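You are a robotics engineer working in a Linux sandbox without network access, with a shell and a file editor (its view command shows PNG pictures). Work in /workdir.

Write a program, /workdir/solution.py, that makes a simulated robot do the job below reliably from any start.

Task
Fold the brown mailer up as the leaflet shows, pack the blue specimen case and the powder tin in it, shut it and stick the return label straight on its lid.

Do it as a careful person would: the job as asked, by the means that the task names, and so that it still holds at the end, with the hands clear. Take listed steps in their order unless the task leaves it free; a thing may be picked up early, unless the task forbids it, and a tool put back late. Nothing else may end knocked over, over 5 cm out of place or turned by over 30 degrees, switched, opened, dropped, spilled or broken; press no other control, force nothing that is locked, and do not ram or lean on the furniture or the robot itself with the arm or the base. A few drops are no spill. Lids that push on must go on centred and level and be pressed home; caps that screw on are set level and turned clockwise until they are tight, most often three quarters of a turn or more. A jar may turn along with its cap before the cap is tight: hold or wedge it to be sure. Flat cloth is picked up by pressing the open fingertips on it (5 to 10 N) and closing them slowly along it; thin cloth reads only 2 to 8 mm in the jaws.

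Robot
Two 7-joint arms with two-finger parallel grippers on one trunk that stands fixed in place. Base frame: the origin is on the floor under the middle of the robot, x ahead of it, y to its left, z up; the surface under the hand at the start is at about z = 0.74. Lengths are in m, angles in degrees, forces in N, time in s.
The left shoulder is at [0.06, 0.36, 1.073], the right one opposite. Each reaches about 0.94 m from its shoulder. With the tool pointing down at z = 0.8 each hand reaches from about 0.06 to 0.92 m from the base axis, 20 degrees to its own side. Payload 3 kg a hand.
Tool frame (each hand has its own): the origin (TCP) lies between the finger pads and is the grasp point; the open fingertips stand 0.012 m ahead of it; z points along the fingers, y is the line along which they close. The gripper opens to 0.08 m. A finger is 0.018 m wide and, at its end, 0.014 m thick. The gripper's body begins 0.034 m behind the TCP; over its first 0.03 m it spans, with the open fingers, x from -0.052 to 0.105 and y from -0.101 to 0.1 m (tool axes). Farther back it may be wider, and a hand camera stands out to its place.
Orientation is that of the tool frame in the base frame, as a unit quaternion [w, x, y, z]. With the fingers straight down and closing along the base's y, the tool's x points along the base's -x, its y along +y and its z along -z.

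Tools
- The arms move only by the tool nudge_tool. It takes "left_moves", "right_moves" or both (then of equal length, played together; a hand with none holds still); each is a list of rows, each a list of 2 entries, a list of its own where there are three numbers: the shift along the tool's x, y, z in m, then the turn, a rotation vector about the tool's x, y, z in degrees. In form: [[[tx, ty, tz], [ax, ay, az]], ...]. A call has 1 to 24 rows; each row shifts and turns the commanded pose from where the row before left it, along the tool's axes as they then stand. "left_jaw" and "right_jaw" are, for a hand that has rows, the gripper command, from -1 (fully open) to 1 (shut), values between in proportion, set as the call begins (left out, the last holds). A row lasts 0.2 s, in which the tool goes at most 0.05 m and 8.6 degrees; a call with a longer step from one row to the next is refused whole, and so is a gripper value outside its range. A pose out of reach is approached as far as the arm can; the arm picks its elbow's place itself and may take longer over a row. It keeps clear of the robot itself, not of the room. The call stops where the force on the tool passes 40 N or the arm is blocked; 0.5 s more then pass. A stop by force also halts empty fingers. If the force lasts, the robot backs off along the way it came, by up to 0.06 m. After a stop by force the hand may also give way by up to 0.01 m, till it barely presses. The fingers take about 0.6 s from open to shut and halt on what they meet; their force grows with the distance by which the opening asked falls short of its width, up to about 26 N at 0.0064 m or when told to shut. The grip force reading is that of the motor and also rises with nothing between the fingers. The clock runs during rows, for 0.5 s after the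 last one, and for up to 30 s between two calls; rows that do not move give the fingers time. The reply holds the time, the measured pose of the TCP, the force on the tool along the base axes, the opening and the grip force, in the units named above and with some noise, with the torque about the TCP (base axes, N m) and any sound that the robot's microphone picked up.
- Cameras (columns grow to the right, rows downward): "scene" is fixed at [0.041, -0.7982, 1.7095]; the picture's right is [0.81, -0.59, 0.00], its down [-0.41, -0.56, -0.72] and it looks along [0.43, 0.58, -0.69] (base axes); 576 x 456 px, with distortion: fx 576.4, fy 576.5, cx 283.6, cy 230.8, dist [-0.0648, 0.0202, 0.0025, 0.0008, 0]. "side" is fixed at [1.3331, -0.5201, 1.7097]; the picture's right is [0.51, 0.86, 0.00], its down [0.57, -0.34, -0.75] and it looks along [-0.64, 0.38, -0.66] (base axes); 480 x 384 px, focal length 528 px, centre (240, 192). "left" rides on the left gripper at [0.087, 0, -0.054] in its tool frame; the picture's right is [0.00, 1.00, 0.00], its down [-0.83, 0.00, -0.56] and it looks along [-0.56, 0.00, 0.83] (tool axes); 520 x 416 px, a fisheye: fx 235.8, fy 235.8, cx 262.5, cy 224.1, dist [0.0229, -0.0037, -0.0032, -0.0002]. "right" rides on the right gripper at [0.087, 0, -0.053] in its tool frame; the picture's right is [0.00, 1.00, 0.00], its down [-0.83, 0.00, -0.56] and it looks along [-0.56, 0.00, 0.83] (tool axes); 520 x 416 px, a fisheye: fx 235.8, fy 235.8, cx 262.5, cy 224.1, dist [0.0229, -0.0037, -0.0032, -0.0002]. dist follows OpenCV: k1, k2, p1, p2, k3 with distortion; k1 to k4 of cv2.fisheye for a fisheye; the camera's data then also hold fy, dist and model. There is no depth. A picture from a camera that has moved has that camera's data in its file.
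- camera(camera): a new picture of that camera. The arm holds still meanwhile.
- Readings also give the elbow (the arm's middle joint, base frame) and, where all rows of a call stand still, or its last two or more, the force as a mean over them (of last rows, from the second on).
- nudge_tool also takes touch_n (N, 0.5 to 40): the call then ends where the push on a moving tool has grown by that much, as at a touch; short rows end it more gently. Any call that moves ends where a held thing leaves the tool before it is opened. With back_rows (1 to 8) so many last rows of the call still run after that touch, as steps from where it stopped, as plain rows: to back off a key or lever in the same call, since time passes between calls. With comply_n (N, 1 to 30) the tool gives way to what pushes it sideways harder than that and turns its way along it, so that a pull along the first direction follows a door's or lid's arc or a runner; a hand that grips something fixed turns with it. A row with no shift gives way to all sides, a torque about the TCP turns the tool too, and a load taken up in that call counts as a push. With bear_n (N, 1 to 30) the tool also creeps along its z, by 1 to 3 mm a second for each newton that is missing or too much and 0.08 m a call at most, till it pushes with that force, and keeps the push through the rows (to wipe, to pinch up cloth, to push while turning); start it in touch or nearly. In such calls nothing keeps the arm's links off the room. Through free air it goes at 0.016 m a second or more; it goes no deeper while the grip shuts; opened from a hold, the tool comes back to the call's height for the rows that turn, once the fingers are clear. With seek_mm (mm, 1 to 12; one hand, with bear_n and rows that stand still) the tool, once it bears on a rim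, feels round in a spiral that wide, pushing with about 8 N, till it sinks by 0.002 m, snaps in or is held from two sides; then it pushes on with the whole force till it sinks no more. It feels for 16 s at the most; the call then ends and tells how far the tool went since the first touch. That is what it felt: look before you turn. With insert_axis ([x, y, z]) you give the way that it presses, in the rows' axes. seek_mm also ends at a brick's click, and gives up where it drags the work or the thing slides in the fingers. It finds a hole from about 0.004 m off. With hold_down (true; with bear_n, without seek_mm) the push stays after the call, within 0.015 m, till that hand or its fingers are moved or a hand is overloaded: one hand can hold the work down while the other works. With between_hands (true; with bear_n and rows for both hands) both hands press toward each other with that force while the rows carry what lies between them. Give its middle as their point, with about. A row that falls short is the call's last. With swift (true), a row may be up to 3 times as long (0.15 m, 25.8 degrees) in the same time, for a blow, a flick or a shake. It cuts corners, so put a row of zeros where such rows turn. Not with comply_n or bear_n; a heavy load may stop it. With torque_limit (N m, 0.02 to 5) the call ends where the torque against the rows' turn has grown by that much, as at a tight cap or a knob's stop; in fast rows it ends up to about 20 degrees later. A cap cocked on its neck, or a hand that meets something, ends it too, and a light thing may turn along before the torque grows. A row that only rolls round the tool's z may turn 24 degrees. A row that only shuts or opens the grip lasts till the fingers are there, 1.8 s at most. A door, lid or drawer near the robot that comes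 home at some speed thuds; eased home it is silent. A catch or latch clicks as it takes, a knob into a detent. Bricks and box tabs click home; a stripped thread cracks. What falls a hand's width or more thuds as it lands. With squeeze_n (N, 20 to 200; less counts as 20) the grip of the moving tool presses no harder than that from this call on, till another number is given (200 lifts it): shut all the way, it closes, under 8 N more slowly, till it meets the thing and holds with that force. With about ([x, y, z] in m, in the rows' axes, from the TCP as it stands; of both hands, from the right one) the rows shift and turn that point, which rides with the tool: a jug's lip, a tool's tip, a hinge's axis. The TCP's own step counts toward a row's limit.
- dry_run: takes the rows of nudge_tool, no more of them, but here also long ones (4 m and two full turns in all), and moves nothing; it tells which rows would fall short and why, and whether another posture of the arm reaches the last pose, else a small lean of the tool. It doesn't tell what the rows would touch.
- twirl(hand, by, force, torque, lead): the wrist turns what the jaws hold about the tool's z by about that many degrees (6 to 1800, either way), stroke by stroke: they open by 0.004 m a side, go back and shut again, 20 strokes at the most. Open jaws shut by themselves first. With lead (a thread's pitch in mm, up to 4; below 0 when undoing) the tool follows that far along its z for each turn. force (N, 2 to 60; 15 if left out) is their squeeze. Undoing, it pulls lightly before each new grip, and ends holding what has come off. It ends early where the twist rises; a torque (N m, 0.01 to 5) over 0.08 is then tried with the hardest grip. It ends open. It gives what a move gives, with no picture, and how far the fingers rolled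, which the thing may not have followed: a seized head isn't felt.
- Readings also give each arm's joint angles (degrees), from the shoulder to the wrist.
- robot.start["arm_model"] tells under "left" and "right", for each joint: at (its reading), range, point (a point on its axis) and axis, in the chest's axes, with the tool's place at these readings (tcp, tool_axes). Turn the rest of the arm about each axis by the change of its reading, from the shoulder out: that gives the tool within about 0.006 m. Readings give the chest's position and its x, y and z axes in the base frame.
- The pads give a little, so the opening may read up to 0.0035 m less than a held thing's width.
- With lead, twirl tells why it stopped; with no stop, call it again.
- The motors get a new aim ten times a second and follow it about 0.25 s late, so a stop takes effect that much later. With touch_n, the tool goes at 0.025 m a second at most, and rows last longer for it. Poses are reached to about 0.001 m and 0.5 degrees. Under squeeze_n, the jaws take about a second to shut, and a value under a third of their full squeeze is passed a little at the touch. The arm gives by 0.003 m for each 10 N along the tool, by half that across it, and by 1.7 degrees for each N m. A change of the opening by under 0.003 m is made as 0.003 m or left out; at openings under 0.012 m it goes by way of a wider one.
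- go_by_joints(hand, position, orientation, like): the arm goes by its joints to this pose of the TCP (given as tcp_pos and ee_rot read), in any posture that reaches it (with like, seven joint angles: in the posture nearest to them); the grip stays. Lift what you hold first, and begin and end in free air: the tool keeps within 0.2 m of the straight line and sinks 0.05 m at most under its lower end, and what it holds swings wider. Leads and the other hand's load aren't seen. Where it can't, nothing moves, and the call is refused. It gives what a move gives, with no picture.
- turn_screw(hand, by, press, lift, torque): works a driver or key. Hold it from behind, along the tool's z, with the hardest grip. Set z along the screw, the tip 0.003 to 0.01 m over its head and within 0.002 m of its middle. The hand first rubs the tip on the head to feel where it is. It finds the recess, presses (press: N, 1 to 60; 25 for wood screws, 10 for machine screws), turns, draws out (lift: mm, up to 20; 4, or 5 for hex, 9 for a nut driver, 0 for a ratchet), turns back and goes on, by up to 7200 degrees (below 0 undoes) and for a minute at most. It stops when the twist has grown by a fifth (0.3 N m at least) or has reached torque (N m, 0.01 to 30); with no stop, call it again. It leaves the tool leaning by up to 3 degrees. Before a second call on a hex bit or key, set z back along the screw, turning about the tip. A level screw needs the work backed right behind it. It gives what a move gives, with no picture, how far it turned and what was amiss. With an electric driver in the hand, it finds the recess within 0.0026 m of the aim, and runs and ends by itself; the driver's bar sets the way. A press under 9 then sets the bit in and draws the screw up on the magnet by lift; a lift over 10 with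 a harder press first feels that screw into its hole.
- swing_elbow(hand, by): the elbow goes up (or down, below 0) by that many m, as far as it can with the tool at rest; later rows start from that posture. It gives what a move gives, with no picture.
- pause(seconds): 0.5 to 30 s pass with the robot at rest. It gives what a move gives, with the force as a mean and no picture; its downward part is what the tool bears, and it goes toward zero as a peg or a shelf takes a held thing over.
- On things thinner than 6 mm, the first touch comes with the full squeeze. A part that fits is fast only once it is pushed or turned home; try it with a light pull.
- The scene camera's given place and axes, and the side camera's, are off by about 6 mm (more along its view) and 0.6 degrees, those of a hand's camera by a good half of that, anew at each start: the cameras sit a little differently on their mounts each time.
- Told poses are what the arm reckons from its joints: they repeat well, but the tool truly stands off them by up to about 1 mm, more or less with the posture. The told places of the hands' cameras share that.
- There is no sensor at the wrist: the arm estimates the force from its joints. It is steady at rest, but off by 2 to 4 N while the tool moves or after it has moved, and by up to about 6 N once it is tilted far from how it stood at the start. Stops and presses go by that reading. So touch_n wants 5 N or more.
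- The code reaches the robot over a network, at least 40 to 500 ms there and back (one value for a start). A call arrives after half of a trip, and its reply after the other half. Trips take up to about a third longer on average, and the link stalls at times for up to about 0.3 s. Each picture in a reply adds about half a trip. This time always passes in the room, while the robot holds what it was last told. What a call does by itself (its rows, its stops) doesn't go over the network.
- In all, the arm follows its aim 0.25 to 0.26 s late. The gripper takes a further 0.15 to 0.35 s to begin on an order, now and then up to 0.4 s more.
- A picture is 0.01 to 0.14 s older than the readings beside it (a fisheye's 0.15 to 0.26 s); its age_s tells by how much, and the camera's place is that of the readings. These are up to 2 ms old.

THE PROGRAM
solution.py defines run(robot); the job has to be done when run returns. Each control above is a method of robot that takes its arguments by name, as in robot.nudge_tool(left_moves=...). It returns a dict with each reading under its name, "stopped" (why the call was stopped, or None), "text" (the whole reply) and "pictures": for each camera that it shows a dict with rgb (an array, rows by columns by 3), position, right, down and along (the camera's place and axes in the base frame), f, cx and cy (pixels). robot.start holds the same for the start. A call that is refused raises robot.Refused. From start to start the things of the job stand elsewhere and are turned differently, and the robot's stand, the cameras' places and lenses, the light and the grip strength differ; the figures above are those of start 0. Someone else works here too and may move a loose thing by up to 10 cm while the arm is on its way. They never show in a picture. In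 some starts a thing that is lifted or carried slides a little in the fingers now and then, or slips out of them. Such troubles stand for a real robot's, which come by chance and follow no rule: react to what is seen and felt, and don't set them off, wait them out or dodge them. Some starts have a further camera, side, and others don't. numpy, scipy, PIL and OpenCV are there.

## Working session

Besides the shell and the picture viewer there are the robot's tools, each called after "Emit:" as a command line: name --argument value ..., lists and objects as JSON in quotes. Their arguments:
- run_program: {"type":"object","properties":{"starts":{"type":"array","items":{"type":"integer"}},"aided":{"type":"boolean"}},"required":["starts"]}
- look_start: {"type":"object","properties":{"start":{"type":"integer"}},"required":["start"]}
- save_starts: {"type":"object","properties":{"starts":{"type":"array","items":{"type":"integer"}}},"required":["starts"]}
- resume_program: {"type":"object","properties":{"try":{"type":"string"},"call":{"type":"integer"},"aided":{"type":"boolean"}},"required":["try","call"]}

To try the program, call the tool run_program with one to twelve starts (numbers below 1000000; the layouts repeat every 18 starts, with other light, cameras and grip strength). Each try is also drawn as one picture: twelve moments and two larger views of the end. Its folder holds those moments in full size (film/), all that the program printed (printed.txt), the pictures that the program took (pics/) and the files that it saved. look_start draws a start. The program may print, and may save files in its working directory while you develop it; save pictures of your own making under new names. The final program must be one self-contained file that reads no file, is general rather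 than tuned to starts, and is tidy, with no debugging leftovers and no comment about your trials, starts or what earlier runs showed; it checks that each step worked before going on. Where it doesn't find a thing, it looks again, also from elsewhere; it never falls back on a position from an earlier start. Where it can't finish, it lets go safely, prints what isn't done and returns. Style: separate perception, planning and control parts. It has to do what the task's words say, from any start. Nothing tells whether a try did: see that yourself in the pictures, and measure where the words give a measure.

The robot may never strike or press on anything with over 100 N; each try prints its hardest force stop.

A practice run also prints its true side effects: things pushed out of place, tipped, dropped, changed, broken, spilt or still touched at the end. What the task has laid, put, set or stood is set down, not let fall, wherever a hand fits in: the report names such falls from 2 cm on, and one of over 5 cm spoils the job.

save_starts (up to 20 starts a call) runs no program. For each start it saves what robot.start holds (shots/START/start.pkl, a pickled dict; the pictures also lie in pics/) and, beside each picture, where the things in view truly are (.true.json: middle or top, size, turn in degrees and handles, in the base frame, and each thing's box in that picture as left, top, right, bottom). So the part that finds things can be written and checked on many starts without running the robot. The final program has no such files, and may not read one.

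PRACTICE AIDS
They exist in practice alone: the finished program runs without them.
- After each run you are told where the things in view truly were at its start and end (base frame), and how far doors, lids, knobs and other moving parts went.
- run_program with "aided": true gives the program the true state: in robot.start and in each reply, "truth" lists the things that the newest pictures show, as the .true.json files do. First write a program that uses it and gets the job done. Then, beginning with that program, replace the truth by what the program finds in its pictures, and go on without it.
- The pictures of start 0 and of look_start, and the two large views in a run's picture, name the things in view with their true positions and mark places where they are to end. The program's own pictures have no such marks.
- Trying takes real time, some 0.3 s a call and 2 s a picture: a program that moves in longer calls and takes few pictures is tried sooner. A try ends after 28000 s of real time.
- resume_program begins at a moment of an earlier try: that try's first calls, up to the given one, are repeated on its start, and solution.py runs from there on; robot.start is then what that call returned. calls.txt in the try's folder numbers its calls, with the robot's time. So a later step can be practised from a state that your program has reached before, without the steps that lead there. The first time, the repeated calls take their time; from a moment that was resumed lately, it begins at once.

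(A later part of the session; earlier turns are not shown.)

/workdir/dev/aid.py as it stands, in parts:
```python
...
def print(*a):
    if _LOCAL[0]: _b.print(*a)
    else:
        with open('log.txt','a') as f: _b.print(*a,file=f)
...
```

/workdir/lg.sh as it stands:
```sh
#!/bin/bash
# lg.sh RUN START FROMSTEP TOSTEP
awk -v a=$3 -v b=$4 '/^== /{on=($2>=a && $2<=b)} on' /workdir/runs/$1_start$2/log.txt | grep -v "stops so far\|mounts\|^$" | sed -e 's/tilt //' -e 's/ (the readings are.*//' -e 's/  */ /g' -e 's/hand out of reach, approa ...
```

Emit:
run_program --starts '[11,6,0,1,7,13]' --aided true

```text
start 11: the program ran to its end; ended at 942 s after 562 calls; force stops 1, the hardest at 54 N; side effects: none; picture: runs/050_start11/film.png
truly, at the start (base frame, m): brown mailer middle [0.587, -0.006, 0.741], turned -110.0 degrees; blue specimen case middle [0.643, 0.397, 0.749], turned -63.0 degrees; brown mailer inside top [0.591, -0.008, 0.743], turned -110.0 degrees; powder tin middle [0.749, 0.349, 0.749], turned -127.0 degrees; return label middle [0.67, -0.256, 0.816], turned -96.0 degrees; brown mailer right back ear middle [0.627, -0.135, 0.741], turned to 0.0 degrees (shut 90.0, open 0.0); brown mailer right outer wall middle [0.546, -0.119, 0.741], turned to -0.0 degrees (shut 90.0, open 0.0); brown mailer right wall top middle [0.534, -0.152, 0.741], turned to -0.0 degrees (shut 90.0, open 0.0); brown mailer right inner wall middle [0.522, -0.184, 0.741], turned to -0.0 degrees (shut 90.0, open 0.0); brown mailer left inner wall middle [0.651, 0.171, 0.741], turned to -0.0 degrees (shut 90.0, open 0.0); brown mailer right lid wing middle [0.707, -0.156, 0.741], turned to 0.0 degrees (shut 90.0, open 0.0); label feeder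 middle [0.713, -0.261, 0.777], turned -96.0 degrees; brown mailer back wall middle [0.665, -0.035, 0.741], turned to -0.0 degrees (shut 90.0, open 0.0); brown mailer right front ear middle [0.473, -0.079, 0.741], turned to -0.0 degrees (shut 90.0, open 0.0); brown mailer left wall top middle [0.64, 0.139, 0.741], turned to -0.0 degrees (shut 90.0, open 0.0); brown mailer lid middle [0.741, -0.062, 0.741], turned to -0.0 degrees (shut 90.0, open 0.0)
truly, at the end (base frame, m): brown mailer middle [0.522, 0.094, 0.741], turned -96.0 degrees; blue specimen case middle [0.525, 0.12, 0.752], turned -7.0 degrees; brown mailer inside top [0.526, 0.093, 0.743], turned -96.0 degrees; powder tin middle [0.506, 0.069, 0.752], turned -133.0 degrees; return label middle [0.521, 0.096, 0.804], turned -96.0 degrees; label feeder middle [0.712, -0.261, 0.777], turned -96.0 degrees; brown mailer left wall top middle [0.531, 0.178, 0.804], turned to 93.1 degrees (shut 90.0, open 0.0); brown mailer right wall top middle [0.514, 0.009, 0.804], turned to 93.1 degrees (shut 90.0, open 0.0); brown mailer left back ear middle [0.559, 0.176, 0.771], turned to 89.5 degrees (shut 90.0, open 0.0); brown mailer left outer wall middle [0.531, 0.182, 0.773], turned to 89.6 degrees (shut 90.0, open 0.0); brown mailer right back ear middle [0.542, 0.006, 0.771], turned to 89.5 degrees (shut 90.0, open 0.0); brown mailer left inner wall middle [0.53, 0.175, 0.773], turned to 86.3 degrees (shut 90.0, open 0.0); brown mailer left lid wing middle [0.531, 0.167, 0.779], turned to 98.4 degrees (shut 90.0, open 0.0); brown mailer right outer wall middle [0.514, 0.006, 0.773], turned to 89.6 degrees (shut 90.0, open 0.0); brown mailer left front ear middle [0.502, 0.181, 0.772], turned to 89.4 degrees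 (shut 90.0, open 0.0); brown mailer right inner wall middle [0.514, 0.013, 0.773], turned to 86.2 degrees (shut 90.0, open 0.0)
truly, parts that move: brown mailer right back ear turns from 90 (shut) to 0 (open) degrees: 0 at the start, 0 to 149.6 on the way, 89.5 at the end; brown mailer right outer wall turns from 90 (shut) to 0 (open) degrees: -0 at the start, -3.1 to 90.4 on the way, 89.6 at the end; brown mailer right wall top turns from 90 (shut) to 0 (open) degrees: -0 at the start, -0 to 93.5 on the way, 93.1 at the end; brown mailer right inner wall turns from 90 (shut) to 0 (open) degrees: -0 at the start, -0 to 128.7 on the way, 86.2 at the end; brown mailer left inner wall turns from 90 (shut) to 0 (open) degrees: -0 at the start, -0 to 109.2 on the way, 86.3 at the end; brown mailer right lid wing turns from 90 (shut) to 0 (open) degrees: 0 at the start, 0 to 172 on the way, 103.2 at the end; brown mailer back wall turns from 90 (shut) to 0 (open) degrees: -0 at the start, -0 to 130.7 on the way, 91.2 at the end; brown mailer right front ear turns from 90 (shut) to 0 (open) degrees: -0 at the start, -3.5 to 149.3 on the way, 89.4 at the end

start 6: the program ran to its end; ended at 860 s after 412 calls; force stops 3, the hardest at 53 N; side effects: none; picture: runs/050_start6/film.png
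truly, at the start (base frame, m): brown mailer middle [0.563, 0.092, 0.741], turned -93.0 degrees; blue specimen case middle [0.526, 0.421, 0.749], turned -94.0 degrees; brown mailer inside top [0.567, 0.092, 0.743], turned -93.0 degrees; powder tin middle [0.701, 0.422, 0.749], turned -114.0 degrees; return label middle [0.601, -0.215, 0.816], turned -95.0 degrees; brown mailer right front ear middle [0.477, -0.012, 0.741], turned to -0.0 degrees (shut 90.0, open 0.0); brown mailer right wall top middle [0.556, -0.063, 0.741], turned to -0.0 degrees (shut 90.0, open 0.0); brown mailer right inner wall middle [0.555, -0.097, 0.741], turned to -0.0 degrees (shut 90.0, open 0.0); brown mailer right outer wall middle [0.558, -0.028, 0.741], turned to -0.0 degrees (shut 90.0, open 0.0); brown mailer front wall middle [0.481, 0.096, 0.741], turned to 0.0 degrees (shut 90.0, open 0.0); brown mailer right back ear middle [0.64, -0.019, 0.741], turned to 0.0 degrees (shut 90.0, open 0.0); label feeder middle [0.644, -0.219, 0.777], turned -95.0 degrees; brown mailer left front ear middle [0.487, 0.203, 0.741], turned to -0.0 degrees (shut 90.0, open 0.0); brown mailer back wall middle [0.646, 0.088, 0.741], turned to -0.0 degrees (shut 90.0, open 0.0); brown mailer left inner wall middle [0.572, 0.281, 0.741], turned to -0.0 degrees (shut 90.0, open 0.0); brown mailer left wall top middle [0.57, 0.247, 0.741], turned to -0.0 degrees (shut 90.0, open 0.0)
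truly, at the end (base frame, m): brown mailer middle [0.483, 0.114, 0.741], turned -89.0 degrees; blue specimen case middle [0.526, 0.421, 0.749], turned -94.0 degrees; brown mailer inside top [0.487, 0.114, 0.743], turned -89.0 degrees; powder tin middle [0.701, 0.422, 0.749], turned -114.0 degrees; return label middle [0.601, -0.215, 0.816], turned -95.0 degrees; brown mailer right lid wing middle [0.562, 0.015, 0.851], turned to 5.1 degrees (shut 90.0, open 0.0); brown mailer left lid wing middle [0.56, 0.215, 0.851], turned to -0.3 degrees (shut 90.0, open 0.0); label feeder middle [0.644, -0.219, 0.777], turned -95.0 degrees; brown mailer right wall top middle [0.486, -0.013, 0.795], turned to 42.7 degrees (shut 90.0, open 0.0); brown mailer left inner wall middle [0.479, 0.302, 0.743], turned to 0.3 degrees (shut 90.0, open 0.0); brown mailer right inner wall middle [0.485, 0.017, 0.805], turned to 71.3 degrees (shut 90.0, open 0.0); brown mailer left wall top middle [0.479, 0.268, 0.742], turned to -0.3 degrees (shut 90.0, open 0.0); brown mailer right back ear middle [0.522, 0.027, 0.776], turned to 82.4 degrees (shut 90.0, open 0.0); brown mailer left back ear middle [0.518, 0.201, 0.776], turned to 85.9 degrees (shut 90.0, open 0.0); brown mailer right outer wall middle [0.485, 0.006, 0.766], turned to 51.8 degrees (shut 90.0, open 0.0); brown mailer left outer wall middle [0.48, 0.234, 0.742], turned to 0.8 degrees (shut 90.0, open 0.0)
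truly, parts that move: brown mailer right front ear turns from 90 (shut) to 0 (open) degrees: -0 at the start, -2.5 to 150.6 on the way, 85.1 at the end; brown mailer right wall top turns from 90 (shut) to 0 (open) degrees: -0 at the start, -0.1 to 77.7 on the way, 42.7 at the end; brown mailer right inner wall turns from 90 (shut) to 0 (open) degrees: -0 at the start, -0 to 129 on the way, 71.3 at the end; brown mailer right outer wall turns from 90 (shut) to 0 (open) degrees: -0 at the start, -3 to 90.4 on the way, 51.8 at the end; brown mailer front wall turns from 90 (shut) to 0 (open) degrees: 0 at the start, -47.8 to 136.5 on the way, 76.9 at the end; brown mailer right back ear turns from 90 (shut) to 0 (open) degrees: 0 at the start, 0 to 145.9 on the way, 82.4 at the end; brown mailer left front ear turns from 90 (shut) to 0 (open) degrees: -0 at the start, -2.5 to 150.6 on the way, 81.3 at the end; brown mailer back wall turns from 90 (shut) to 0 (open) degrees: -0 at the start, -0 to 130.8 on the way, 75.9 at the end
TROUBLE 6 do(6) the right wall did not lock

start 0: the program ran to its end; ended at 1004 s after 522 calls; force stops 0; side effects: none; picture: runs/050_start0/film.png
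truly, at the start (base frame, m): brown mailer middle [0.535, -0.007, 0.741], turned -93.0 degrees; blue specimen case middle [0.519, 0.277, 0.749], turned -102.0 degrees; brown mailer inside top [0.539, -0.007, 0.743], turned -93.0 degrees; powder tin middle [0.634, 0.325, 0.749], turned -96.0 degrees; return label middle [0.531, -0.348, 0.816], turned -86.0 degrees; brown mailer right wall top middle [0.526, -0.162, 0.741], turned to -0.0 degrees (shut 90.0, open 0.0); brown mailer right outer wall middle [0.528, -0.127, 0.741], turned to -0.0 degrees (shut 90.0, open 0.0); brown mailer right inner wall middle [0.524, -0.196, 0.741], turned to -0.0 degrees (shut 90.0, open 0.0); brown mailer right front ear middle [0.447, -0.11, 0.741], turned to -0.0 degrees (shut 90.0, open 0.0); brown mailer right back ear middle [0.61, -0.119, 0.741], turned to 0.0 degrees (shut 90.0, open 0.0); label feeder middle [0.574, -0.346, 0.777], turned -86.0 degrees; brown mailer left inner wall middle [0.545, 0.181, 0.741], turned to -0.0 degrees (shut 90.0, open 0.0); brown mailer front wall middle [0.452, -0.002, 0.741], turned to 0.0 degrees (shut 90.0, open 0.0); brown mailer back wall middle [0.618, -0.012, 0.741], turned to -0.0 degrees (shut 90.0, open 0.0); brown mailer left wall top middle [0.543, 0.147, 0.741], turned to -0.0 degrees (shut 90.0, open 0.0); brown mailer right lid wing middle [0.693, -0.116, 0.741], turned to 0.0 degrees (shut 90.0, open 0.0)
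truly, at the end (base frame, m): brown mailer middle [0.463, -0.017, 0.741], turned -93.0 degrees; blue specimen case middle [0.464, 0.01, 0.752], turned -2.0 degrees; brown mailer inside top [0.466, -0.017, 0.743], turned -93.0 degrees; powder tin middle [0.453, -0.043, 0.752], turned -99.0 degrees; return label middle [0.463, -0.013, 0.804], turned -94.0 degrees; label feeder middle [0.574, -0.346, 0.777], turned -86.0 degrees; brown mailer left wall top middle [0.467, 0.069, 0.804], turned to 92.6 degrees (shut 90.0, open 0.0); brown mailer right wall top middle [0.458, -0.102, 0.804], turned to 90.6 degrees (shut 90.0, open 0.0); brown mailer left back ear middle [0.496, 0.067, 0.771], turned to 89.5 degrees (shut 90.0, open 0.0); brown mailer right back ear middle [0.486, -0.103, 0.771], turned to 89.5 degrees (shut 90.0, open 0.0); brown mailer left outer wall middle [0.468, 0.072, 0.773], turned to 89.6 degrees (shut 90.0, open 0.0); brown mailer right outer wall middle [0.457, -0.105, 0.773], turned to 89.6 degrees (shut 90.0, open 0.0); brown mailer left inner wall middle [0.467, 0.065, 0.774], turned to 86.7 degrees (shut 90.0, open 0.0); brown mailer left lid wing middle [0.468, 0.057, 0.779], turned to 99.0 degrees (shut 90.0, open 0.0); brown mailer right inner wall middle [0.458, -0.098, 0.774], turned to 88.7 degrees (shut 90.0, open 0.0); brown mailer right lid wing middle [0.46, -0.088, 0.78], turned to 103.3 degrees (shut 90.0, open 0.0)
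truly, parts that move: brown mailer right wall top turns from 90 (shut) to 0 (open) degrees: -0 at the start, -0 to 99.2 on the way, 90.6 at the end; brown mailer right outer wall turns from 90 (shut) to 0 (open) degrees: -0 at the start, -3.4 to 90.4 on the way, 89.6 at the end; brown mailer right inner wall turns from 90 (shut) to 0 (open) degrees: -0 at the start, -0 to 110 on the way, 88.7 at the end; brown mailer right front ear turns from 90 (shut) to 0 (open) degrees: -0 at the start, -2.4 to 152.7 on the way, 89.4 at the end; brown mailer right back ear turns from 90 (shut) to 0 (open) degrees: 0 at the start, 0 to 149.3 on the way, 89.5 at the end; brown mailer left inner wall turns from 90 (shut) to 0 (open) degrees: -0 at the start, -0 to 109.9 on the way, 86.7 at the end; brown mailer front wall turns from 90 (shut) to 0 (open) degrees: 0 at the start, -47.8 to 136.4 on the way, 89.2 at the end; brown mailer back wall turns from 90 (shut) to 0 (open) degrees: -0 at the start, -0 to 138.8 on the way, 91.2 at the end

start 1: the program ran to its end; ended at 918 s after 492 calls; force stops 1, the hardest at 58 N; side effects: none; picture: runs/050_start1/film.png
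truly, at the start (base frame, m): brown mailer middle [0.562, -0.078, 0.741], turned -59.0 degrees; blue specimen case middle [0.58, 0.231, 0.749], turned -116.0 degrees; brown mailer inside top [0.565, -0.076, 0.743], turned -59.0 degrees; powder tin middle [0.715, 0.282, 0.749], turned -90.0 degrees; return label middle [0.619, -0.363, 0.816], turned -76.0 degrees; label feeder middle [0.661, -0.352, 0.777], turned -76.0 degrees; brown mailer left lid wing middle [0.651, 0.092, 0.741], turned to 0.0 degrees (shut 90.0, open 0.0); brown mailer left back ear middle [0.576, 0.056, 0.741], turned to 0.0 degrees (shut 90.0, open 0.0); brown mailer right front ear middle [0.547, -0.212, 0.741], turned to -0.0 degrees (shut 90.0, open 0.0); brown mailer right inner wall middle [0.658, -0.24, 0.741], turned to -0.0 degrees (shut 90.0, open 0.0); brown mailer right wall top middle [0.641, -0.211, 0.741], turned to -0.0 degrees (shut 90.0, open 0.0); brown mailer left inner wall middle [0.465, 0.084, 0.741], turned to -0.0 degrees (shut 90.0, open 0.0); brown mailer right outer wall middle [0.623, -0.181, 0.741], turned to -0.0 degrees (shut 90.0, open 0.0); brown mailer left wall top middle [0.482, 0.055, 0.741], turned to -0.0 degrees (shut 90.0, open 0.0); brown mailer left outer wall middle [0.5, 0.025, 0.741], turned to -0.0 degrees (shut 90.0, open 0.0); brown mailer lid middle [0.703, 0.007, 0.741], turned to -0.0 degrees (shut 90.0, open 0.0)
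truly, at the end (base frame, m): brown mailer middle [0.472, -0.062, 0.741], turned -89.0 degrees; blue specimen case middle [0.58, 0.231, 0.749], turned -116.0 degrees; brown mailer inside top [0.476, -0.062, 0.743], turned -89.0 degrees; powder tin middle [0.715, 0.282, 0.749], turned -90.0 degrees; return label middle [0.619, -0.363, 0.816], turned -76.0 degrees; brown mailer right lid wing middle [0.553, -0.16, 0.851], turned to -0.0 degrees (shut 90.0, open 0.0); brown mailer left lid wing middle [0.548, 0.04, 0.851], turned to 0.1 degrees (shut 90.0, open 0.0); label feeder middle [0.661, -0.352, 0.777], turned -76.0 degrees; brown mailer right wall top middle [0.475, -0.189, 0.795], turned to 40.4 degrees (shut 90.0, open 0.0); brown mailer right inner wall middle [0.474, -0.16, 0.807], turned to 70.7 degrees (shut 90.0, open 0.0); brown mailer left inner wall middle [0.468, 0.127, 0.743], turned to 0.3 degrees (shut 90.0, open 0.0); brown mailer left wall top middle [0.469, 0.093, 0.742], turned to -0.3 degrees (shut 90.0, open 0.0); brown mailer right back ear middle [0.511, -0.147, 0.776], turned to 88.1 degrees (shut 90.0, open 0.0); brown mailer right outer wall middle [0.475, -0.17, 0.766], turned to 51.7 degrees (shut 90.0, open 0.0); brown mailer left back ear middle [0.507, 0.025, 0.776], turned to 87.3 degrees (shut 90.0, open 0.0); brown mailer left outer wall middle [0.469, 0.058, 0.742], turned to 0.8 degrees (shut 90.0, open 0.0)
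truly, parts that move: brown mailer left lid wing turns from 90 (shut) to 0 (open) degrees: 0 at the start, -0.4 to 0.5 on the way, 0.1 at the end; brown mailer left back ear turns from 90 (shut) to 0 (open) degrees: 0 at the start, -2.1 to 156.1 on the way, 87.3 at the end; brown mailer right front ear turns from 90 (shut) to 0 (open) degrees: -0 at the start, -2.2 to 149 on the way, 84.1 at the end; brown mailer right inner wall turns from 90 (shut) to 0 (open) degrees: -0 at the start, -0 to 124.2 on the way, 70.7 at the end; brown mailer right wall top turns from 90 (shut) to 0 (open) degrees: -0 at the start, -0 to 73 on the way, 40.4 at the end; brown mailer left inner wall turns from 90 (shut) to 0 (open) degrees: -0 at the start, -0 to 1 on the way, 0.3 at the end; brown mailer right outer wall turns from 90 (shut) to 0 (open) degrees: -0 at the start, -3.5 to 90.4 on the way, 51.7 at the end; brown mailer left wall top turns from 90 (shut) to 0 (open) degrees: -0 at the start, -0.4 to 1 on the way, -0.3 at the end
TROUBLE 6 do(6) the right wall did not lock

start 7: the program ran to its end; ended at 997 s after 494 calls; force stops 0; side effects: none; picture: runs/050_start7/film.png
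truly, at the start (base frame, m): brown mailer middle [0.57, -0.049, 0.741], turned -91.0 degrees; blue specimen case middle [0.552, 0.262, 0.749], turned -121.0 degrees; brown mailer inside top [0.574, -0.049, 0.743], turned -91.0 degrees; powder tin middle [0.689, 0.281, 0.749], turned -68.0 degrees; return label middle [0.618, -0.381, 0.816], turned -107.0 degrees; brown mailer right front ear middle [0.487, -0.155, 0.741], turned to -0.0 degrees (shut 90.0, open 0.0); brown mailer right wall top middle [0.567, -0.204, 0.741], turned to -0.0 degrees (shut 90.0, open 0.0); brown mailer right outer wall middle [0.568, -0.169, 0.741], turned to -0.0 degrees (shut 90.0, open 0.0); brown mailer right inner wall middle [0.566, -0.238, 0.741], turned to -0.0 degrees (shut 90.0, open 0.0); brown mailer front wall middle [0.488, -0.047, 0.741], turned to 0.0 degrees (shut 90.0, open 0.0); brown mailer right back ear middle [0.65, -0.158, 0.741], turned to 0.0 degrees (shut 90.0, open 0.0); brown mailer back wall middle [0.653, -0.051, 0.741], turned to -0.0 degrees (shut 90.0, open 0.0); brown mailer left inner wall middle [0.574, 0.14, 0.741], turned to -0.0 degrees (shut 90.0, open 0.0); label feeder middle [0.659, -0.394, 0.777], turned -107.0 degrees; brown mailer right lid wing middle [0.732, -0.153, 0.741], turned to 0.0 degrees (shut 90.0, open 0.0); brown mailer left wall top middle [0.574, 0.106, 0.741], turned to -0.0 degrees (shut 90.0, open 0.0)
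truly, at the end (base frame, m): brown mailer middle [0.473, -0.053, 0.741], turned -88.0 degrees; blue specimen case middle [0.552, 0.262, 0.749], turned -121.0 degrees; brown mailer inside top [0.477, -0.053, 0.743], turned -88.0 degrees; powder tin middle [0.689, 0.281, 0.749], turned -68.0 degrees; return label middle [0.618, -0.381, 0.816], turned -107.0 degrees; brown mailer right lid wing middle [0.554, -0.15, 0.851], turned to 0.0 degrees (shut 90.0, open 0.0); brown mailer left lid wing middle [0.545, 0.05, 0.852], turned to 3.9 degrees (shut 90.0, open 0.0); brown mailer right wall top middle [0.478, -0.181, 0.794], turned to 40.2 degrees (shut 90.0, open 0.0); brown mailer right inner wall middle [0.477, -0.151, 0.807], turned to 70.7 degrees (shut 90.0, open 0.0); label feeder middle [0.659, -0.394, 0.777], turned -107.0 degrees; brown mailer left inner wall middle [0.466, 0.135, 0.743], turned to 0.3 degrees (shut 90.0, open 0.0); brown mailer left wall top middle [0.467, 0.101, 0.742], turned to -0.3 degrees (shut 90.0, open 0.0); brown mailer left back ear middle [0.506, 0.038, 0.776], turned to 78.2 degrees (shut 90.0, open 0.0); brown mailer right back ear middle [0.513, -0.138, 0.776], turned to 87.6 degrees (shut 90.0, open 0.0); brown mailer right outer wall middle [0.478, -0.161, 0.766], turned to 51.5 degrees (shut 90.0, open 0.0); brown mailer left outer wall middle [0.468, 0.067, 0.742], turned to 0.8 degrees (shut 90.0, open 0.0)
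truly, parts that move: brown mailer right front ear turns from 90 (shut) to 0 (open) degrees: -0 at the start, -4 to 151.9 on the way, 85.6 at the end; brown mailer right wall top turns from 90 (shut) to 0 (open) degrees: -0 at the start, -0 to 72.1 on the way, 40.2 at the end; brown mailer right outer wall turns from 90 (shut) to 0 (open) degrees: -0 at the start, -3.6 to 90.4 on the way, 51.5 at the end; brown mailer right inner wall turns from 90 (shut) to 0 (open) degrees: -0 at the start, -0 to 126.4 on the way, 70.7 at the end; brown mailer front wall turns from 90 (shut) to 0 (open) degrees: 0 at the start, -48.1 to 137.7 on the way, 77.3 at the end; brown mailer right back ear turns from 90 (shut) to 0 (open) degrees: 0 at the start, 0 to 155.6 on the way, 87.6 at the end; brown mailer back wall turns from 90 (shut) to 0 (open) degrees: -0 at the start, -0 to 130.8 on the way, 77.2 at the end; brown mailer left inner wall turns from 90 (shut) to 0 (open) degrees: -0 at the start, -0 to 0.9 on the way, 0.3 at the end
TROUBLE 6 do(6) the right wall did not lock

start 13: the program ran to its end; ended at 1134 s after 686 calls; force stops 2, the hardest at 56 N; side effects: none; picture: runs/050_start13/film.png
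truly, at the start (base frame, m): brown mailer middle [0.512, 0.032, 0.741], turned -126.0 degrees; blue specimen case middle [0.537, 0.293, 0.749], turned -109.0 degrees; brown mailer inside top [0.516, 0.03, 0.743], turned -126.0 degrees; powder tin middle [0.631, 0.298, 0.749], turned -65.0 degrees; return label middle [0.569, -0.316, 0.816], turned -90.0 degrees; brown mailer left inner wall middle [0.623, 0.186, 0.741], turned to -0.0 degrees (shut 90.0, open 0.0); brown mailer left wall top middle [0.603, 0.158, 0.741], turned to -0.0 degrees (shut 90.0, open 0.0); brown mailer left front ear middle [0.509, 0.167, 0.741], turned to -0.0 degrees (shut 90.0, open 0.0); brown mailer right back ear middle [0.516, -0.103, 0.741], turned to 0.0 degrees (shut 90.0, open 0.0); brown mailer right lid wing middle [0.587, -0.145, 0.741], turned to 0.0 degrees (shut 90.0, open 0.0); brown mailer left outer wall middle [0.582, 0.13, 0.741], turned to -0.0 degrees (shut 90.0, open 0.0); brown mailer right outer wall middle [0.442, -0.065, 0.741], turned to -0.0 degrees (shut 90.0, open 0.0); brown mailer right wall top middle [0.422, -0.094, 0.741], turned to -0.0 degrees (shut 90.0, open 0.0); brown mailer right inner wall middle [0.402, -0.121, 0.741], turned to -0.0 degrees (shut 90.0, open 0.0); label feeder middle [0.612, -0.316, 0.777], turned -90.0 degrees; brown mailer back wall middle [0.58, -0.016, 0.741], turned to -0.0 degrees (shut 90.0, open 0.0)
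truly, at the end (base frame, m): brown mailer middle [0.459, 0.006, 0.741], turned -94.0 degrees; blue specimen case middle [0.462, 0.034, 0.752], turned -3.0 degrees; brown mailer inside top [0.463, 0.006, 0.743], turned -94.0 degrees; powder tin middle [0.446, -0.021, 0.752], turned -69.0 degrees; return label middle [0.455, 0.009, 0.804], turned -94.0 degrees; label feeder middle [0.612, -0.316, 0.777], turned -91.0 degrees; brown mailer left wall top middle [0.465, 0.091, 0.804], turned to 92.4 degrees (shut 90.0, open 0.0); brown mailer right wall top middle [0.454, -0.079, 0.805], turned to 88.9 degrees (shut 90.0, open 0.0); brown mailer left back ear middle [0.493, 0.089, 0.771], turned to 89.5 degrees (shut 90.0, open 0.0); brown mailer right back ear middle [0.482, -0.081, 0.771], turned to 89.5 degrees (shut 90.0, open 0.0); brown mailer left outer wall middle [0.465, 0.094, 0.773], turned to 89.6 degrees (shut 90.0, open 0.0); brown mailer right outer wall middle [0.453, -0.082, 0.773], turned to 89.6 degrees (shut 90.0, open 0.0); brown mailer left inner wall middle [0.465, 0.087, 0.774], turned to 87.0 degrees (shut 90.0, open 0.0); brown mailer left lid wing middle [0.466, 0.079, 0.779], turned to 98.2 degrees (shut 90.0, open 0.0); brown mailer right inner wall middle [0.454, -0.075, 0.774], turned to 90.4 degrees (shut 90.0, open 0.0); brown mailer right lid wing middle [0.456, -0.066, 0.78], turned to 103.3 degrees (shut 90.0, open 0.0)
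truly, parts that move: brown mailer left inner wall turns from 90 (shut) to 0 (open) degrees: -0 at the start, -0 to 109.8 on the way, 87 at the end; brown mailer left wall top turns from 90 (shut) to 0 (open) degrees: -0 at the start, -0.4 to 99.5 on the way, 92.4 at the end; brown mailer left front ear turns from 90 (shut) to 0 (open) degrees: -0 at the start, -3.6 to 148 on the way, 89.4 at the end; brown mailer right back ear turns from 90 (shut) to 0 (open) degrees: 0 at the start, 0 to 155.7 on the way, 89.5 at the end; brown mailer right lid wing turns from 90 (shut) to 0 (open) degrees: 0 at the start, 0 to 172 on the way, 103.3 at the end; brown mailer left outer wall turns from 90 (shut) to 0 (open) degrees: -0 at the start, -3 to 90.4 on the way, 89.6 at the end; brown mailer right outer wall turns from 90 (shut) to 0 (open) degrees: -0 at the start, -3.6 to 90.4 on the way, 89.6 at the end; brown mailer right wall top turns from 90 (shut) to 0 (open) degrees: -0 at the start, -0 to 90.3 on the way, 88.9 at the end
```

```bash
cd /workdir; for s in 11 6 0 1 7 13; do echo "#### $s"; awk '/^== /{st=$2} /^Trouble/{print st, $0}' runs/050_start$s/log.txt | cut -c1-150; done; ./lg.sh 050 7 6 6 200 | head -40
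```

```text
#### 11
8 Trouble: the left hand lost what it held.
#### 6
6 Trouble: the right wall did not lock.
6 Trouble: the right hand was stopped in row 4 (right hand): the force on the tool passed its limit at 41 N (the readings are from after the stop); th
6 Trouble: the mailer does not look as it should.
6 Trouble: the right wall did not lock.
#### 0
#### 1
6 Trouble: the right wall did not lock.
6 Trouble: the right wall did not lock.
6 Trouble: the right wall did not lock.
6 Trouble: the right wall did not lock.
#### 7
6 Trouble: the right wall did not lock.
6 Trouble: the right wall did not lock.
6 Trouble: the right wall did not lock.
6 Trouble: the right wall did not lock.
#### 13
6 Trouble: the right wall did not lock.
6 Trouble: the front wall stands at only 79 degrees.
== 6 do(6)
 SEEN 14 locate q=0.94 err -2.3 -0.5 -0.0 fw=78/-99 bw=64/-99 l=-0/-0 lfe=81/-99 lbe=87/82 rfe=88/86 rbe=91/88 row=44/-99 rwt=-0/1 riw=4/1
holding t410 c207 465 -46 0.3 0 fw=88 rfe=86 row=43 rbe=88 bw=64 lfe=84 lbe=82 F [2 1 2] [-1 1 7] w 39.9 2.7 z 181.5 37.4
 SEEN 15 locate q=0.75 err -1.8 0.2 0.5 fw=88/88 bw=65/64 l=-1/-0 lfe=80/84 lbe=87/82 rfe=88/86 rbe=94/88 row=36/43 rwt=-3/1 riw=2/1
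touch t426 c215 466 -46 -0.0 0 fw=88 lbe=83 rfe=86 lfe=84 lw=4 row=43 bw=63 rbe=88 F [4 4 5] [0 1 2] w 45.1 2.7 z 72.9 37.4
press t433 c217 466 -46 0.7 0 fw=87 lfe=82 lbe=82 rfe=86 lw=4 row=43 rbe=88 bw=88 F [ 8 6 23] [-1 0 2] w 43.3 2.7 z 69.8 37.3
over t447 c223 467 -46 1.3 0 rwt=23 riw=44 rfe=90 row=90 lfe=82 lbe=85 rbe=90 lw=4 F [ 4 5 23] [-1 -3 0] w 43.9 54.9 z 69.8 67.2
pinch t456 c228 467 -46 1.0 0 riw=121 rfe=90 row=90 rwt=58 rbe=90 lfe=83 lbe=85 lw=4 fw=86 F [ 5 6 23] [ 0 5 -3] w 43.7 8.8 z 69.6 25.7
palm t464 c231 467 -46 1.3 0 riw=105 row=90 rfe=90 rwt=71 rbe=90 lfe=83 lbe=85 lw=4 fw=86 F [ 5 5 21] [-7 -2 28] w 44.0 13.9 z 69.8 21.5
again t467 c233 467 -46 1.3 0 rfe=89 row=90 riw=110 rwt=62 rbe=89 lfe=83 lbe=85 lw=4 fw=86 F [ 4 6 23] [0 2 0] w 43.9 22.4 z 69.8 24.9
pinch t469 c234 467 -47 1.0 0 rfe=90 riw=118 row=90 rwt=61 rbe=90 lfe=82 lbe=84 lw=4 fw=86 F [ 4 5 22] [-2 4 0] w 44.0 9.0 z 69.6 27.3
palm t477 c237 467 -47 1.0 0 riw=104 row=90 rfe=89 rwt=72 rbe=89 lfe=82 lbe=84 lw=4 fw=86 F [ 5 3 21] [-8 -1 30] w 44.0 14.1 z 69.6 21.8
again t481 c239 467 -47 1.0 0 rfe=89 row=90 riw=108 rwt=63 rbe=89 lfe=82 lbe=84 lw=4 fw=86 F [ 4 4 23] [0 3 0] w 44.0 22.4 z 69.5 25.7
pinch t483 c240 467 -47 1.3 1 rfe=90 riw=118 row=90 rwt=62 rbe=90 lfe=82 lbe=84 lw=4 fw=86 F [ 4 5 22] [-1 1 0] w 44.0 9.0 z 69.5 27.2
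palm t491 c243 467 -47 1.3 0 row=90 riw=105 rfe=89 rwt=71 rbe=89 lfe=82 lbe=84 lw=4 fw=86 F [ 6 4 22] [-7 0 32] w 44.0 14.1 z 69.7 21.5
again t494 c245 467 -47 1.3 0 rfe=89 row=89 riw=107 rwt=64 rbe=89 lfe=82 lbe=84 lw=4 fw=86 F [ 5 4 22] [0 2 0] w 43.9 22.4 z 69.6 25.3
pinch t496 c246 467 -47 1.3 0 rfe=90 riw=117 row=90 rwt=63 rbe=90 lfe=82 lbe=84 lw=4 fw=86 F [ 5 5 23] [-3 0 0] w 44.0 9.2 z 69.5 26.4
palm t504 c249 467 -46 1.3 0 row=90 riw=106 rfe=90 rwt=70 rbe=90 lfe=82 lbe=85 lw=4 fw=86 F [ 5 4 21] [-10 -3 30] w 44.0 14.1 z 69.7 21.5
again t508 c251 467 -46 1.3 0 rfe=89 row=90 riw=108 rwt=63 rbe=89 lfe=82 lbe=85 lw=4 fw=86 F [ 4 4 23] [0 2 1] w 44.0 22.6 z 69.6 25.7
pinch t510 c252 467 -47 1.3 1 rfe=90 riw=118 row=90 rwt=62 rbe=90 lfe=81 lbe=84 lw=4 fw=86 F [ 5 6 22] [-2 1 1] w 44.0 9.2 z 69.5 27.4
palm t517 c255 467 -47 1.3 0 riw=105 row=90 rfe=90 rwt=71 rbe=90 lfe=81 lbe=84 lw=4 fw=86 F [ 5 3 22] [-6 -2 30] w 44.0 14.1 z 69.7 21.6
again t521 c257 467 -47 1.3 0 rfe=89 row=89 riw=107 rwt=63 rbe=89 lfe=81 lbe=84 lw=4 fw=86 F [ 4 4 22] [-1 1 -1] w 44.0 22.6 z 69.6 25.8
trouble t521 c257 467 -47 1.3 0 rfe=89 row=89 riw=107 rwt=63 rbe=89 lfe=81 lbe=84 lw=4 fw=86 F [ 4 4 22] [-1 1 -1] w 44.0 22.6 z 69.6 25.8
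 J [ 3 38 13 132 101 77 8] [ 48 22 -14 144 20 16 15]
Trouble: the right wall did not lock.
 SEEN 16 locate q=0.86 err -1.1 0.0 0.6 fw=77/-99 bw=78/-99 l=-1/-0 lfe=79/81 lbe=87/81 rfe=88/-99 rbe=96/88 row=13/52 rwt=-18/40 riw=-12/70
 SEEN 17 locate q=0.86 err -2.5 0.4 -0.1 fw=78/-99 bw=77/-99 l=0/-0 lfe=82/-99 lbe=89/81 rfe=87/86 rbe=94/88 row=68/52 rwt=-10/40 riw=-3/70
 SEEN 18 locate q=0.86 err -2.5 0.2 -0.1 fw=79/-99 bw=77/-99 l=0/-0 lfe=81/-99 lbe=91/81 rfe=86/86 rbe=92/88 row=69/52 rwt=-10/40 riw=-3/70
holding t566 c283 465 -48 1.0 0 fw=88 rfe=86 riw=70 row=51 rbe=88 rwt=40 bw=73 lfe=81 lbe=81 F [1 0 2] [-1 -2 10] w 80.1 2.9 z 181.1 38.0
 SEEN 19 locate q=0.72 err -1.4 -0.3 -0.2 fw=88/89 bw=75/73 l=-0/-0 lfe=80/81 lbe=92/-99 rfe=86/86 rbe=91/88 row=76/51 rwt=-9/40 riw=-3/70
touch t581 c291 465 -48 0.7 0 fw=88 lbe=82 lfe=81 rfe=86 lw=4 riw=70 row=51 rbe=88 rwt=40 F [3 4 4] [0 0 4] w 45.1 2.9 z 72.9 37.9
press t589 c293 465 -48 1.0 0 fw=87 lfe=79 lbe=81 rfe=86 lw=4 riw=70 row=51 rbe=88 rwt=40 F [ 8 5 21] [-1 -1 1] w 43.2 2.9 z 69.4 38.0
over t601 c299 465 -48 1.0 0 rwt=40 riw=70 row=88 rfe=89 lfe=79 lbe=82 rbe=89 lw=4 F [ 6 4 23] [ 0 -4 -1] w 43.9 55.1 z 69.5 67.6
 STOP stopped in row 2 (right hand): the held thing left the tool; the commanded pose is now the measured one
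pinch t612 c305 466 -50 1.3 1 riw=121 row=90 rfe=90 rwt=59 rbe=90 lfe=72 lbe=77 lw=4 fw=85 F [3 3 5] [-1 3 -2] w 45.2 9.0 z 70.0 26.5
palm t619 c308 466 -49 1.3 0 riw=105 row=90 rfe=90 rwt=70 rbe=90 lfe=69 lbe=74 lw=4 fw=85 F [3 3 5] [-10 -2 30] w 45.1 13.9 z 70.1 21.8
again t623 c310 466 -50 1.3 0 rfe=89 row=90 riw=110 rwt=61 rbe=89 lfe=68 lbe=74 lw=4 fw=85 F [2 5 5] [1 1 0] w 45.1 22.4 z 70.1 25.6
pinch t625 c311 467 -50 1.0 1 riw=119 row=90 rfe=90 rwt=61 rbe=90 lfe=69 lbe=75 lw=4 fw=85 F [3 6 6] [-1 -2 1] w 44.9 9.0 z 70.0 26.8
palm t633 c314 467 -49 1.3 0 row=90 riw=104 rfe=89 rwt=71 rbe=89 lfe=69 lbe=75 lw=4 fw=85 F [4 4 5] [-8 0 31] w 45.1 13.9 z 70.2 21.7
again t636 c316 467 -50 1.3 0 rfe=89 row=89 riw=107 rwt=63 rbe=89 lfe=69 lbe=75 lw=4 fw=85 F [4 3 5] [1 2 0] w 44.9 22.4 z 70.2 26.0
```

```bash
cd /workdir; cat > dev/rl.py <<'E'
import sys,re,glob
for f in sorted(glob.glob('runs/%s/log.txt'%sys.argv[1])):
    print('##',f); n=0
    for l in open(f):
        t=l.split()[0] if l.strip() else ''
        if t in('half','over'): n=0
        if t in sys.argv[2].split(',') and n<int(sys.argv[3]):
            n+=1; d=dict(re.findall(r'(\w+)=(-?\d+)',l)); F=re.search(r' F (.*z \S+ \S+)',l)[1]
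            print('  %-6s %s'%(t,l.split()[2]),' '.join('%s=%s'%(k,d[k]) for k in 'fw bw row rwt riw rfe rbe low lwt liw'.split() if k in d),re.sub(' +',' ',F))
        if 'click' in l and n<int(sys.argv[3]): print('     click')
E
python3 dev/rl.py '049_start[2569]' over,22,pinch,bear,palm 5;  python3 dev/rl.py '050_start*' over,pinch,bear,palm 3 | awk '/^##/{n=0} /over/{n++} n<=2'
```

```text
## runs/049_start2/log.txt
  over   c178 row=90 rwt=50 riw=12 rfe=90 rbe=90 [ 4 1 24] [ 2 -5 1] w 44.3 55.3 z 70.5 67.7
  22     c182 fw=86 row=90 rwt=98 riw=61 rfe=90 rbe=90 [ 5 2 24] [1 2 0] w 44.1 27.9 z 70.5 24.2
  pinch  c183 fw=86 row=90 rwt=71 riw=109 rfe=90 rbe=90 [ 4 3 24] [ 3 0 -1] w 44.3 9.4 z 70.5 27.5
     click
  bear   c184 fw=86 row=90 rwt=83 riw=98 rfe=90 rbe=90 [ 6 1 22] [-7 -9 28] w 44.1 9.5 z 70.5 22.5
  palm   c186 fw=86 row=90 rwt=94 riw=86 rfe=90 rbe=90 [ 7 2 22] [-6 -6 30] w 43.9 14.6 z 70.5 19.5
  over   c214 fw=88 row=90 rwt=94 riw=85 rfe=89 low=90 lwt=50 liw=12 [2 2 0] [2 0 6] w 54.9 2.9 z 67.5 42.3
  22     c218 fw=88 row=90 rwt=94 riw=85 rfe=89 rbe=89 low=89 lwt=98 liw=62 [-1 -2 0] [1 0 9] w 28.3 2.9 z 23.0 42.3
  pinch  c219 fw=88 row=90 rwt=94 riw=85 rfe=89 rbe=89 low=90 lwt=70 liw=110 [-1 -3 -4] [1 1 8] w 9.4 2.9 z 26.6 42.2
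     click
  bear   c220 fw=88 row=90 rwt=94 riw=85 rfe=89 rbe=89 low=90 lwt=90 liw=90 [-7 4 31] [2 3 7] w 9.4 2.9 z 19.4 42.0
  palm   c222 fw=88 row=90 rwt=94 riw=85 rfe=89 rbe=89 low=90 lwt=91 liw=88 [-11 1 29] [4 1 7] w 14.6 2.9 z 19.6 42.0
## runs/049_start5/log.txt
  over   c178 row=90 rwt=22 riw=46 rfe=90 rbe=90 [-2 2 26] [ 3 -4 -1] w 44.0 55.2 z 70.0 67.2
  22     c182 fw=84 row=90 rwt=32 riw=125 rfe=89 rbe=89 [-2 2 26] [0 0 2] w 44.0 28.3 z 70.2 24.6
  pinch  c183 fw=84 row=90 rwt=56 riw=123 rfe=90 rbe=90 [-2 3 26] [ 1 -2 -2] w 43.7 9.5 z 70.1 25.2
  bear   c184 fw=84 row=90 rwt=61 riw=119 rfe=90 rbe=90 [ 0 2 25] [ -6 -12 30] w 43.7 9.0 z 70.1 22.6
  palm   c186 fw=83 row=90 rwt=77 riw=93 rfe=90 rbe=90 [-2 -1 5] [-8 -6 32] w 44.8 18.8 z 71.1 20.8
  over   c222 fw=89 row=90 rwt=90 riw=90 rfe=89 low=90 lwt=50 liw=12 [0 4 1] [ 4 -1 7] w 54.9 2.8 z 68.5 42.8
  22     c226 fw=89 row=90 rwt=90 riw=90 rfe=89 rbe=89 low=90 lwt=99 liw=58 [ 0 -3 1] [ 3 -2 6] w 28.6 2.8 z 22.7 42.9
  pinch  c227 fw=89 row=90 rwt=90 riw=90 rfe=89 rbe=89 low=90 lwt=69 liw=110 [ 2 3 -2] [ 1 -4 12] w 9.8 2.8 z 27.2 43.2
     click
  bear   c228 fw=88 row=90 rwt=90 riw=90 rfe=89 rbe=89 low=90 lwt=90 liw=90 [-5 9 30] [ 4 -2 10] w 9.5 2.8 z 19.2 42.9
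  palm   c230 fw=88 row=90 rwt=90 riw=90 rfe=89 rbe=89 low=90 lwt=94 liw=86 [-6 6 30] [ 5 -1 10] w 14.6 2.8 z 19.2 42.9
## runs/049_start6/log.txt
  over   c179 row=90 rwt=51 riw=11 rfe=90 rbe=90 [ 1 0 24] [-1 0 2] w 43.7 54.9 z 70.2 67.6
  22     c183 fw=85 row=90 rwt=95 riw=63 rfe=89 rbe=90 [ 1 0 24] [-1 2 0] w 43.4 28.6 z 70.3 24.2
  pinch  c184 fw=84 row=90 rwt=70 riw=110 rfe=90 rbe=90 [ 0 1 24] [-1 1 0] w 43.9 9.4 z 70.2 25.6
     click
  bear   c185 fw=85 row=90 rwt=82 riw=99 rfe=90 rbe=90 [ 2 0 22] [-6 -8 29] w 43.2 9.6 z 70.0 20.4
  palm   c187 fw=85 row=90 rwt=90 riw=89 rfe=91 rbe=91 [ 3 -1 22] [-10 -6 31] w 42.9 14.3 z 69.9 19.2
  over   c216 fw=89 row=90 rwt=91 riw=89 rfe=89 low=90 lwt=52 liw=11 [-2 1 2] [0 1 9] w 54.9 3.1 z 67.5 43.0
  22     c220 fw=89 row=90 rwt=91 riw=89 rfe=89 rbe=89 low=90 lwt=99 liw=61 [-1 -2 1] [-1 1 8] w 28.1 3.1 z 22.4 42.9
  pinch  c221 fw=89 row=90 rwt=91 riw=89 rfe=89 rbe=89 low=90 lwt=70 liw=110 [-3 0 -3] [0 1 8] w 9.4 2.9 z 26.7 43.7
     click
  bear   c222 fw=88 row=90 rwt=91 riw=89 rfe=89 rbe=89 low=90 lwt=85 liw=96 [-9 2 30] [2 4 6] w 9.4 2.9 z 20.1 42.8
  palm   c224 fw=88 row=90 rwt=91 riw=89 rfe=89 rbe=89 low=90 lwt=91 liw=88 [-8 3 30] [3 4 7] w 14.3 2.9 z 19.5 42.8
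## runs/049_start9/log.txt
  over   c178 row=90 rwt=50 riw=12 rfe=90 rbe=90 [-1 0 22] [ 1 -2 2] w 44.3 55.1 z 70.3 68.6
  22     c182 fw=85 row=90 rwt=97 riw=61 rfe=89 rbe=90 [ 0 -1 22] [1 2 3] w 43.9 28.4 z 70.3 23.8
  pinch  c183 fw=85 row=90 rwt=70 riw=110 rfe=90 rbe=90 [-1 1 22] [-1 0 1] w 44.3 9.4 z 70.3 26.6
     click
  bear   c184 fw=85 row=90 rwt=84 riw=96 rfe=90 rbe=90 [ 0 -1 21] [-4 -8 28] w 43.9 9.4 z 70.3 20.3
  palm   c186 fw=86 row=90 rwt=94 riw=85 rfe=91 rbe=91 [ 1 0 21] [-6 -7 30] w 43.9 13.7 z 70.3 19.7
  over   c214 fw=89 row=90 rwt=94 riw=86 rfe=89 low=90 lwt=50 liw=11 [-1 2 1] [0 2 7] w 54.7 2.9 z 67.5 41.7
  22     c218 fw=88 row=90 rwt=94 riw=86 rfe=89 rbe=89 low=89 lwt=98 liw=62 [ 0 -2 3] [0 4 7] w 28.4 2.9 z 23.2 41.6
  pinch  c219 fw=88 row=90 rwt=94 riw=86 rfe=89 rbe=89 low=90 lwt=70 liw=110 [-1 -1 -1] [0 3 7] w 9.4 2.9 z 26.3 41.9
     click
  bear   c220 fw=88 row=90 rwt=94 riw=86 rfe=89 rbe=89 low=90 lwt=89 liw=92 [-8 2 29] [1 5 6] w 9.4 2.9 z 21.0 41.6
  palm   c222 fw=88 row=90 rwt=94 riw=86 rfe=89 rbe=89 low=90 lwt=91 liw=88 [-6 2 30] [-1 4 7] w 14.4 2.9 z 19.7 41.6
## runs/050_start0/log.txt
  over   c222 row=90 rwt=50 riw=12 rfe=90 rbe=90 [-3 4 23] [ 0 -7 4] w 44.2 55.4 z 69.9 68.6
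  pinch  c227 fw=88 row=90 rwt=70 riw=110 rfe=90 rbe=90 [-3 2 22] [ 2 -3 2] w 43.9 9.4 z 69.9 26.4
     click
  palm   c230 fw=87 row=90 rwt=90 riw=89 rfe=90 rbe=90 [ 2 3 21] [-6 -1 30] w 43.4 14.6 z 69.9 19.3
  over   c261 fw=89 row=90 rwt=91 riw=89 rfe=89 low=90 lwt=51 liw=12 [0 3 3] [ 0 -2 11] w 54.9 2.9 z 67.7 43.0
  pinch  c266 fw=88 row=90 rwt=91 riw=89 rfe=89 rbe=89 low=90 lwt=70 liw=110 [-2 1 2] [ 1 0 11] w 9.4 2.9 z 25.8 42.9
     click
  palm   c269 fw=88 row=90 rwt=91 riw=89 rfe=89 rbe=89 low=90 lwt=90 liw=89 [-5 4 30] [ 2 0 10] w 14.6 2.9 z 19.5 42.8
## runs/050_start1/log.txt
  over   c222 row=90 rwt=22 riw=46 rfe=90 rbe=90 [ 2 3 22] [2 0 1] w 43.9 55.4 z 68.9 67.2
  pinch  c227 fw=83 row=90 rwt=58 riw=121 rfe=90 rbe=90 [ 2 5 22] [ 0 0 -2] w 43.6 8.9 z 68.8 25.2
  palm   c230 fw=82 row=89 rwt=73 riw=100 rfe=89 rbe=89 [3 2 5] [-9 -3 30] w 44.9 15.2 z 70.6 21.3
  over   c298 row=90 rwt=40 riw=70 rfe=90 rbe=90 [ 3 5 25] [1 0 0] w 43.6 54.8 z 70.0 67.8
  pinch  c303 fw=86 row=90 rwt=60 riw=120 rfe=90 rbe=90 [ 3 6 25] [ 2 4 -3] w 43.6 8.9 z 69.9 26.9
  palm   c306 fw=85 row=90 rwt=70 riw=106 rfe=90 rbe=90 [ 4 3 23] [-8 -2 29] w 43.9 14.2 z 70.1 21.6
## runs/050_start11/log.txt
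  over   c223 row=90 rwt=22 riw=47 rfe=89 rbe=89 [ 3 0 22] [ 0 -1 1] w 44.1 54.9 z 70.1 67.0
  pinch  c228 fw=86 row=90 rwt=58 riw=122 rfe=90 rbe=90 [ 4 0 22] [-1 2 -3] w 43.7 8.8 z 70.0 25.9
  palm   c231 fw=85 row=90 rwt=70 riw=105 rfe=90 rbe=90 [ 5 -1 20] [-11 -6 31] w 44.1 14.0 z 69.8 21.6
  over   c274 fw=89 row=90 rwt=94 riw=86 rfe=89 low=90 lwt=51 liw=12 [1 1 2] [0 2 7] w 54.9 2.8 z 68.1 42.8
  pinch  c279 fw=89 row=90 rwt=94 riw=86 rfe=89 rbe=89 low=90 lwt=71 liw=109 [ 1 2 -2] [-2 -1 8] w 9.5 2.8 z 26.4 42.9
     click
  palm   c282 fw=88 row=90 rwt=94 riw=86 rfe=89 rbe=89 low=90 lwt=91 liw=89 [-9 4 30] [1 2 6] w 14.3 2.8 z 19.6 42.7
## runs/050_start13/log.txt
  over   c245 row=90 rwt=24 riw=44 rfe=90 rbe=90 [-1 3 24] [ 0 -1 2] w 44.1 54.9 z 69.1 67.5
  pinch  c250 fw=84 row=90 rwt=58 riw=121 rfe=90 rbe=90 [ 0 4 24] [ 0 -1 -3] w 43.9 8.9 z 69.1 25.1
  palm   c253 fw=81 row=89 rwt=78 riw=92 rfe=90 rbe=89 [-1 3 2] [-6 -2 30] w 44.6 19.2 z 70.0 21.0
  over   c321 row=90 rwt=41 riw=71 rfe=90 rbe=90 [-2 4 26] [-2 0 0] w 44.1 55.7 z 69.0 67.4
  pinch  c326 fw=87 row=90 rwt=61 riw=118 rfe=90 rbe=90 [-2 6 27] [ 0 2 -3] w 44.1 8.9 z 69.0 26.5
  palm   c329 fw=86 row=90 rwt=70 riw=106 rfe=90 rbe=90 [-1 4 25] [-8 -4 29] w 44.1 14.1 z 69.0 21.7
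## runs/050_start6/log.txt
  over   c223 row=90 rwt=20 riw=48 rfe=90 rbe=90 [ 0 -1 24] [ 0 -1 1] w 43.7 55.1 z 69.9 66.7
  pinch  c228 fw=85 row=90 rwt=58 riw=121 rfe=90 rbe=90 [ 1 -1 24] [-3 2 -1] w 43.4 9.1 z 69.9 24.5
  palm   c231 fw=84 row=90 rwt=71 riw=105 rfe=90 rbe=90 [ 1 -1 23] [-9 -4 30] w 43.7 14.0 z 70.0 21.4
  over   c370 row=90 rwt=42 riw=71 rfe=90 rbe=90 [ 2 0 24] [0 0 0] w 43.7 55.1 z 70.3 68.2
  pinch  c375 fw=84 row=90 rwt=62 riw=118 rfe=90 rbe=90 [ 1 3 22] [-3 4 -4] w 43.9 9.1 z 69.5 26.1
  palm   c378 fw=83 row=90 rwt=73 riw=100 rfe=90 rbe=90 [ 0 -2 4] [-6 -4 29] w 45.0 15.6 z 71.2 21.2
## runs/050_start7/log.txt
  over   c223 row=90 rwt=23 riw=44 rfe=90 rbe=90 [ 4 5 23] [-1 -3 0] w 43.9 54.9 z 69.8 67.2
  pinch  c228 fw=86 row=90 rwt=58 riw=121 rfe=90 rbe=90 [ 5 6 23] [ 0 5 -3] w 43.7 8.8 z 69.6 25.7
  palm   c231 fw=86 row=90 rwt=71 riw=105 rfe=90 rbe=90 [ 5 5 21] [-7 -2 28] w 44.0 13.9 z 69.8 21.5
  over   c299 row=88 rwt=40 riw=70 rfe=89 rbe=89 [ 6 4 23] [ 0 -4 -1] w 43.9 55.1 z 69.5 67.6
  pinch  c305 fw=85 row=90 rwt=59 riw=121 rfe=90 rbe=90 [3 3 5] [-1 3 -2] w 45.2 9.0 z 70.0 26.5
  palm   c308 fw=85 row=90 rwt=70 riw=105 rfe=90 rbe=90 [3 3 5] [-10 -2 30] w 45.1 13.9 z 70.1 21.8
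```

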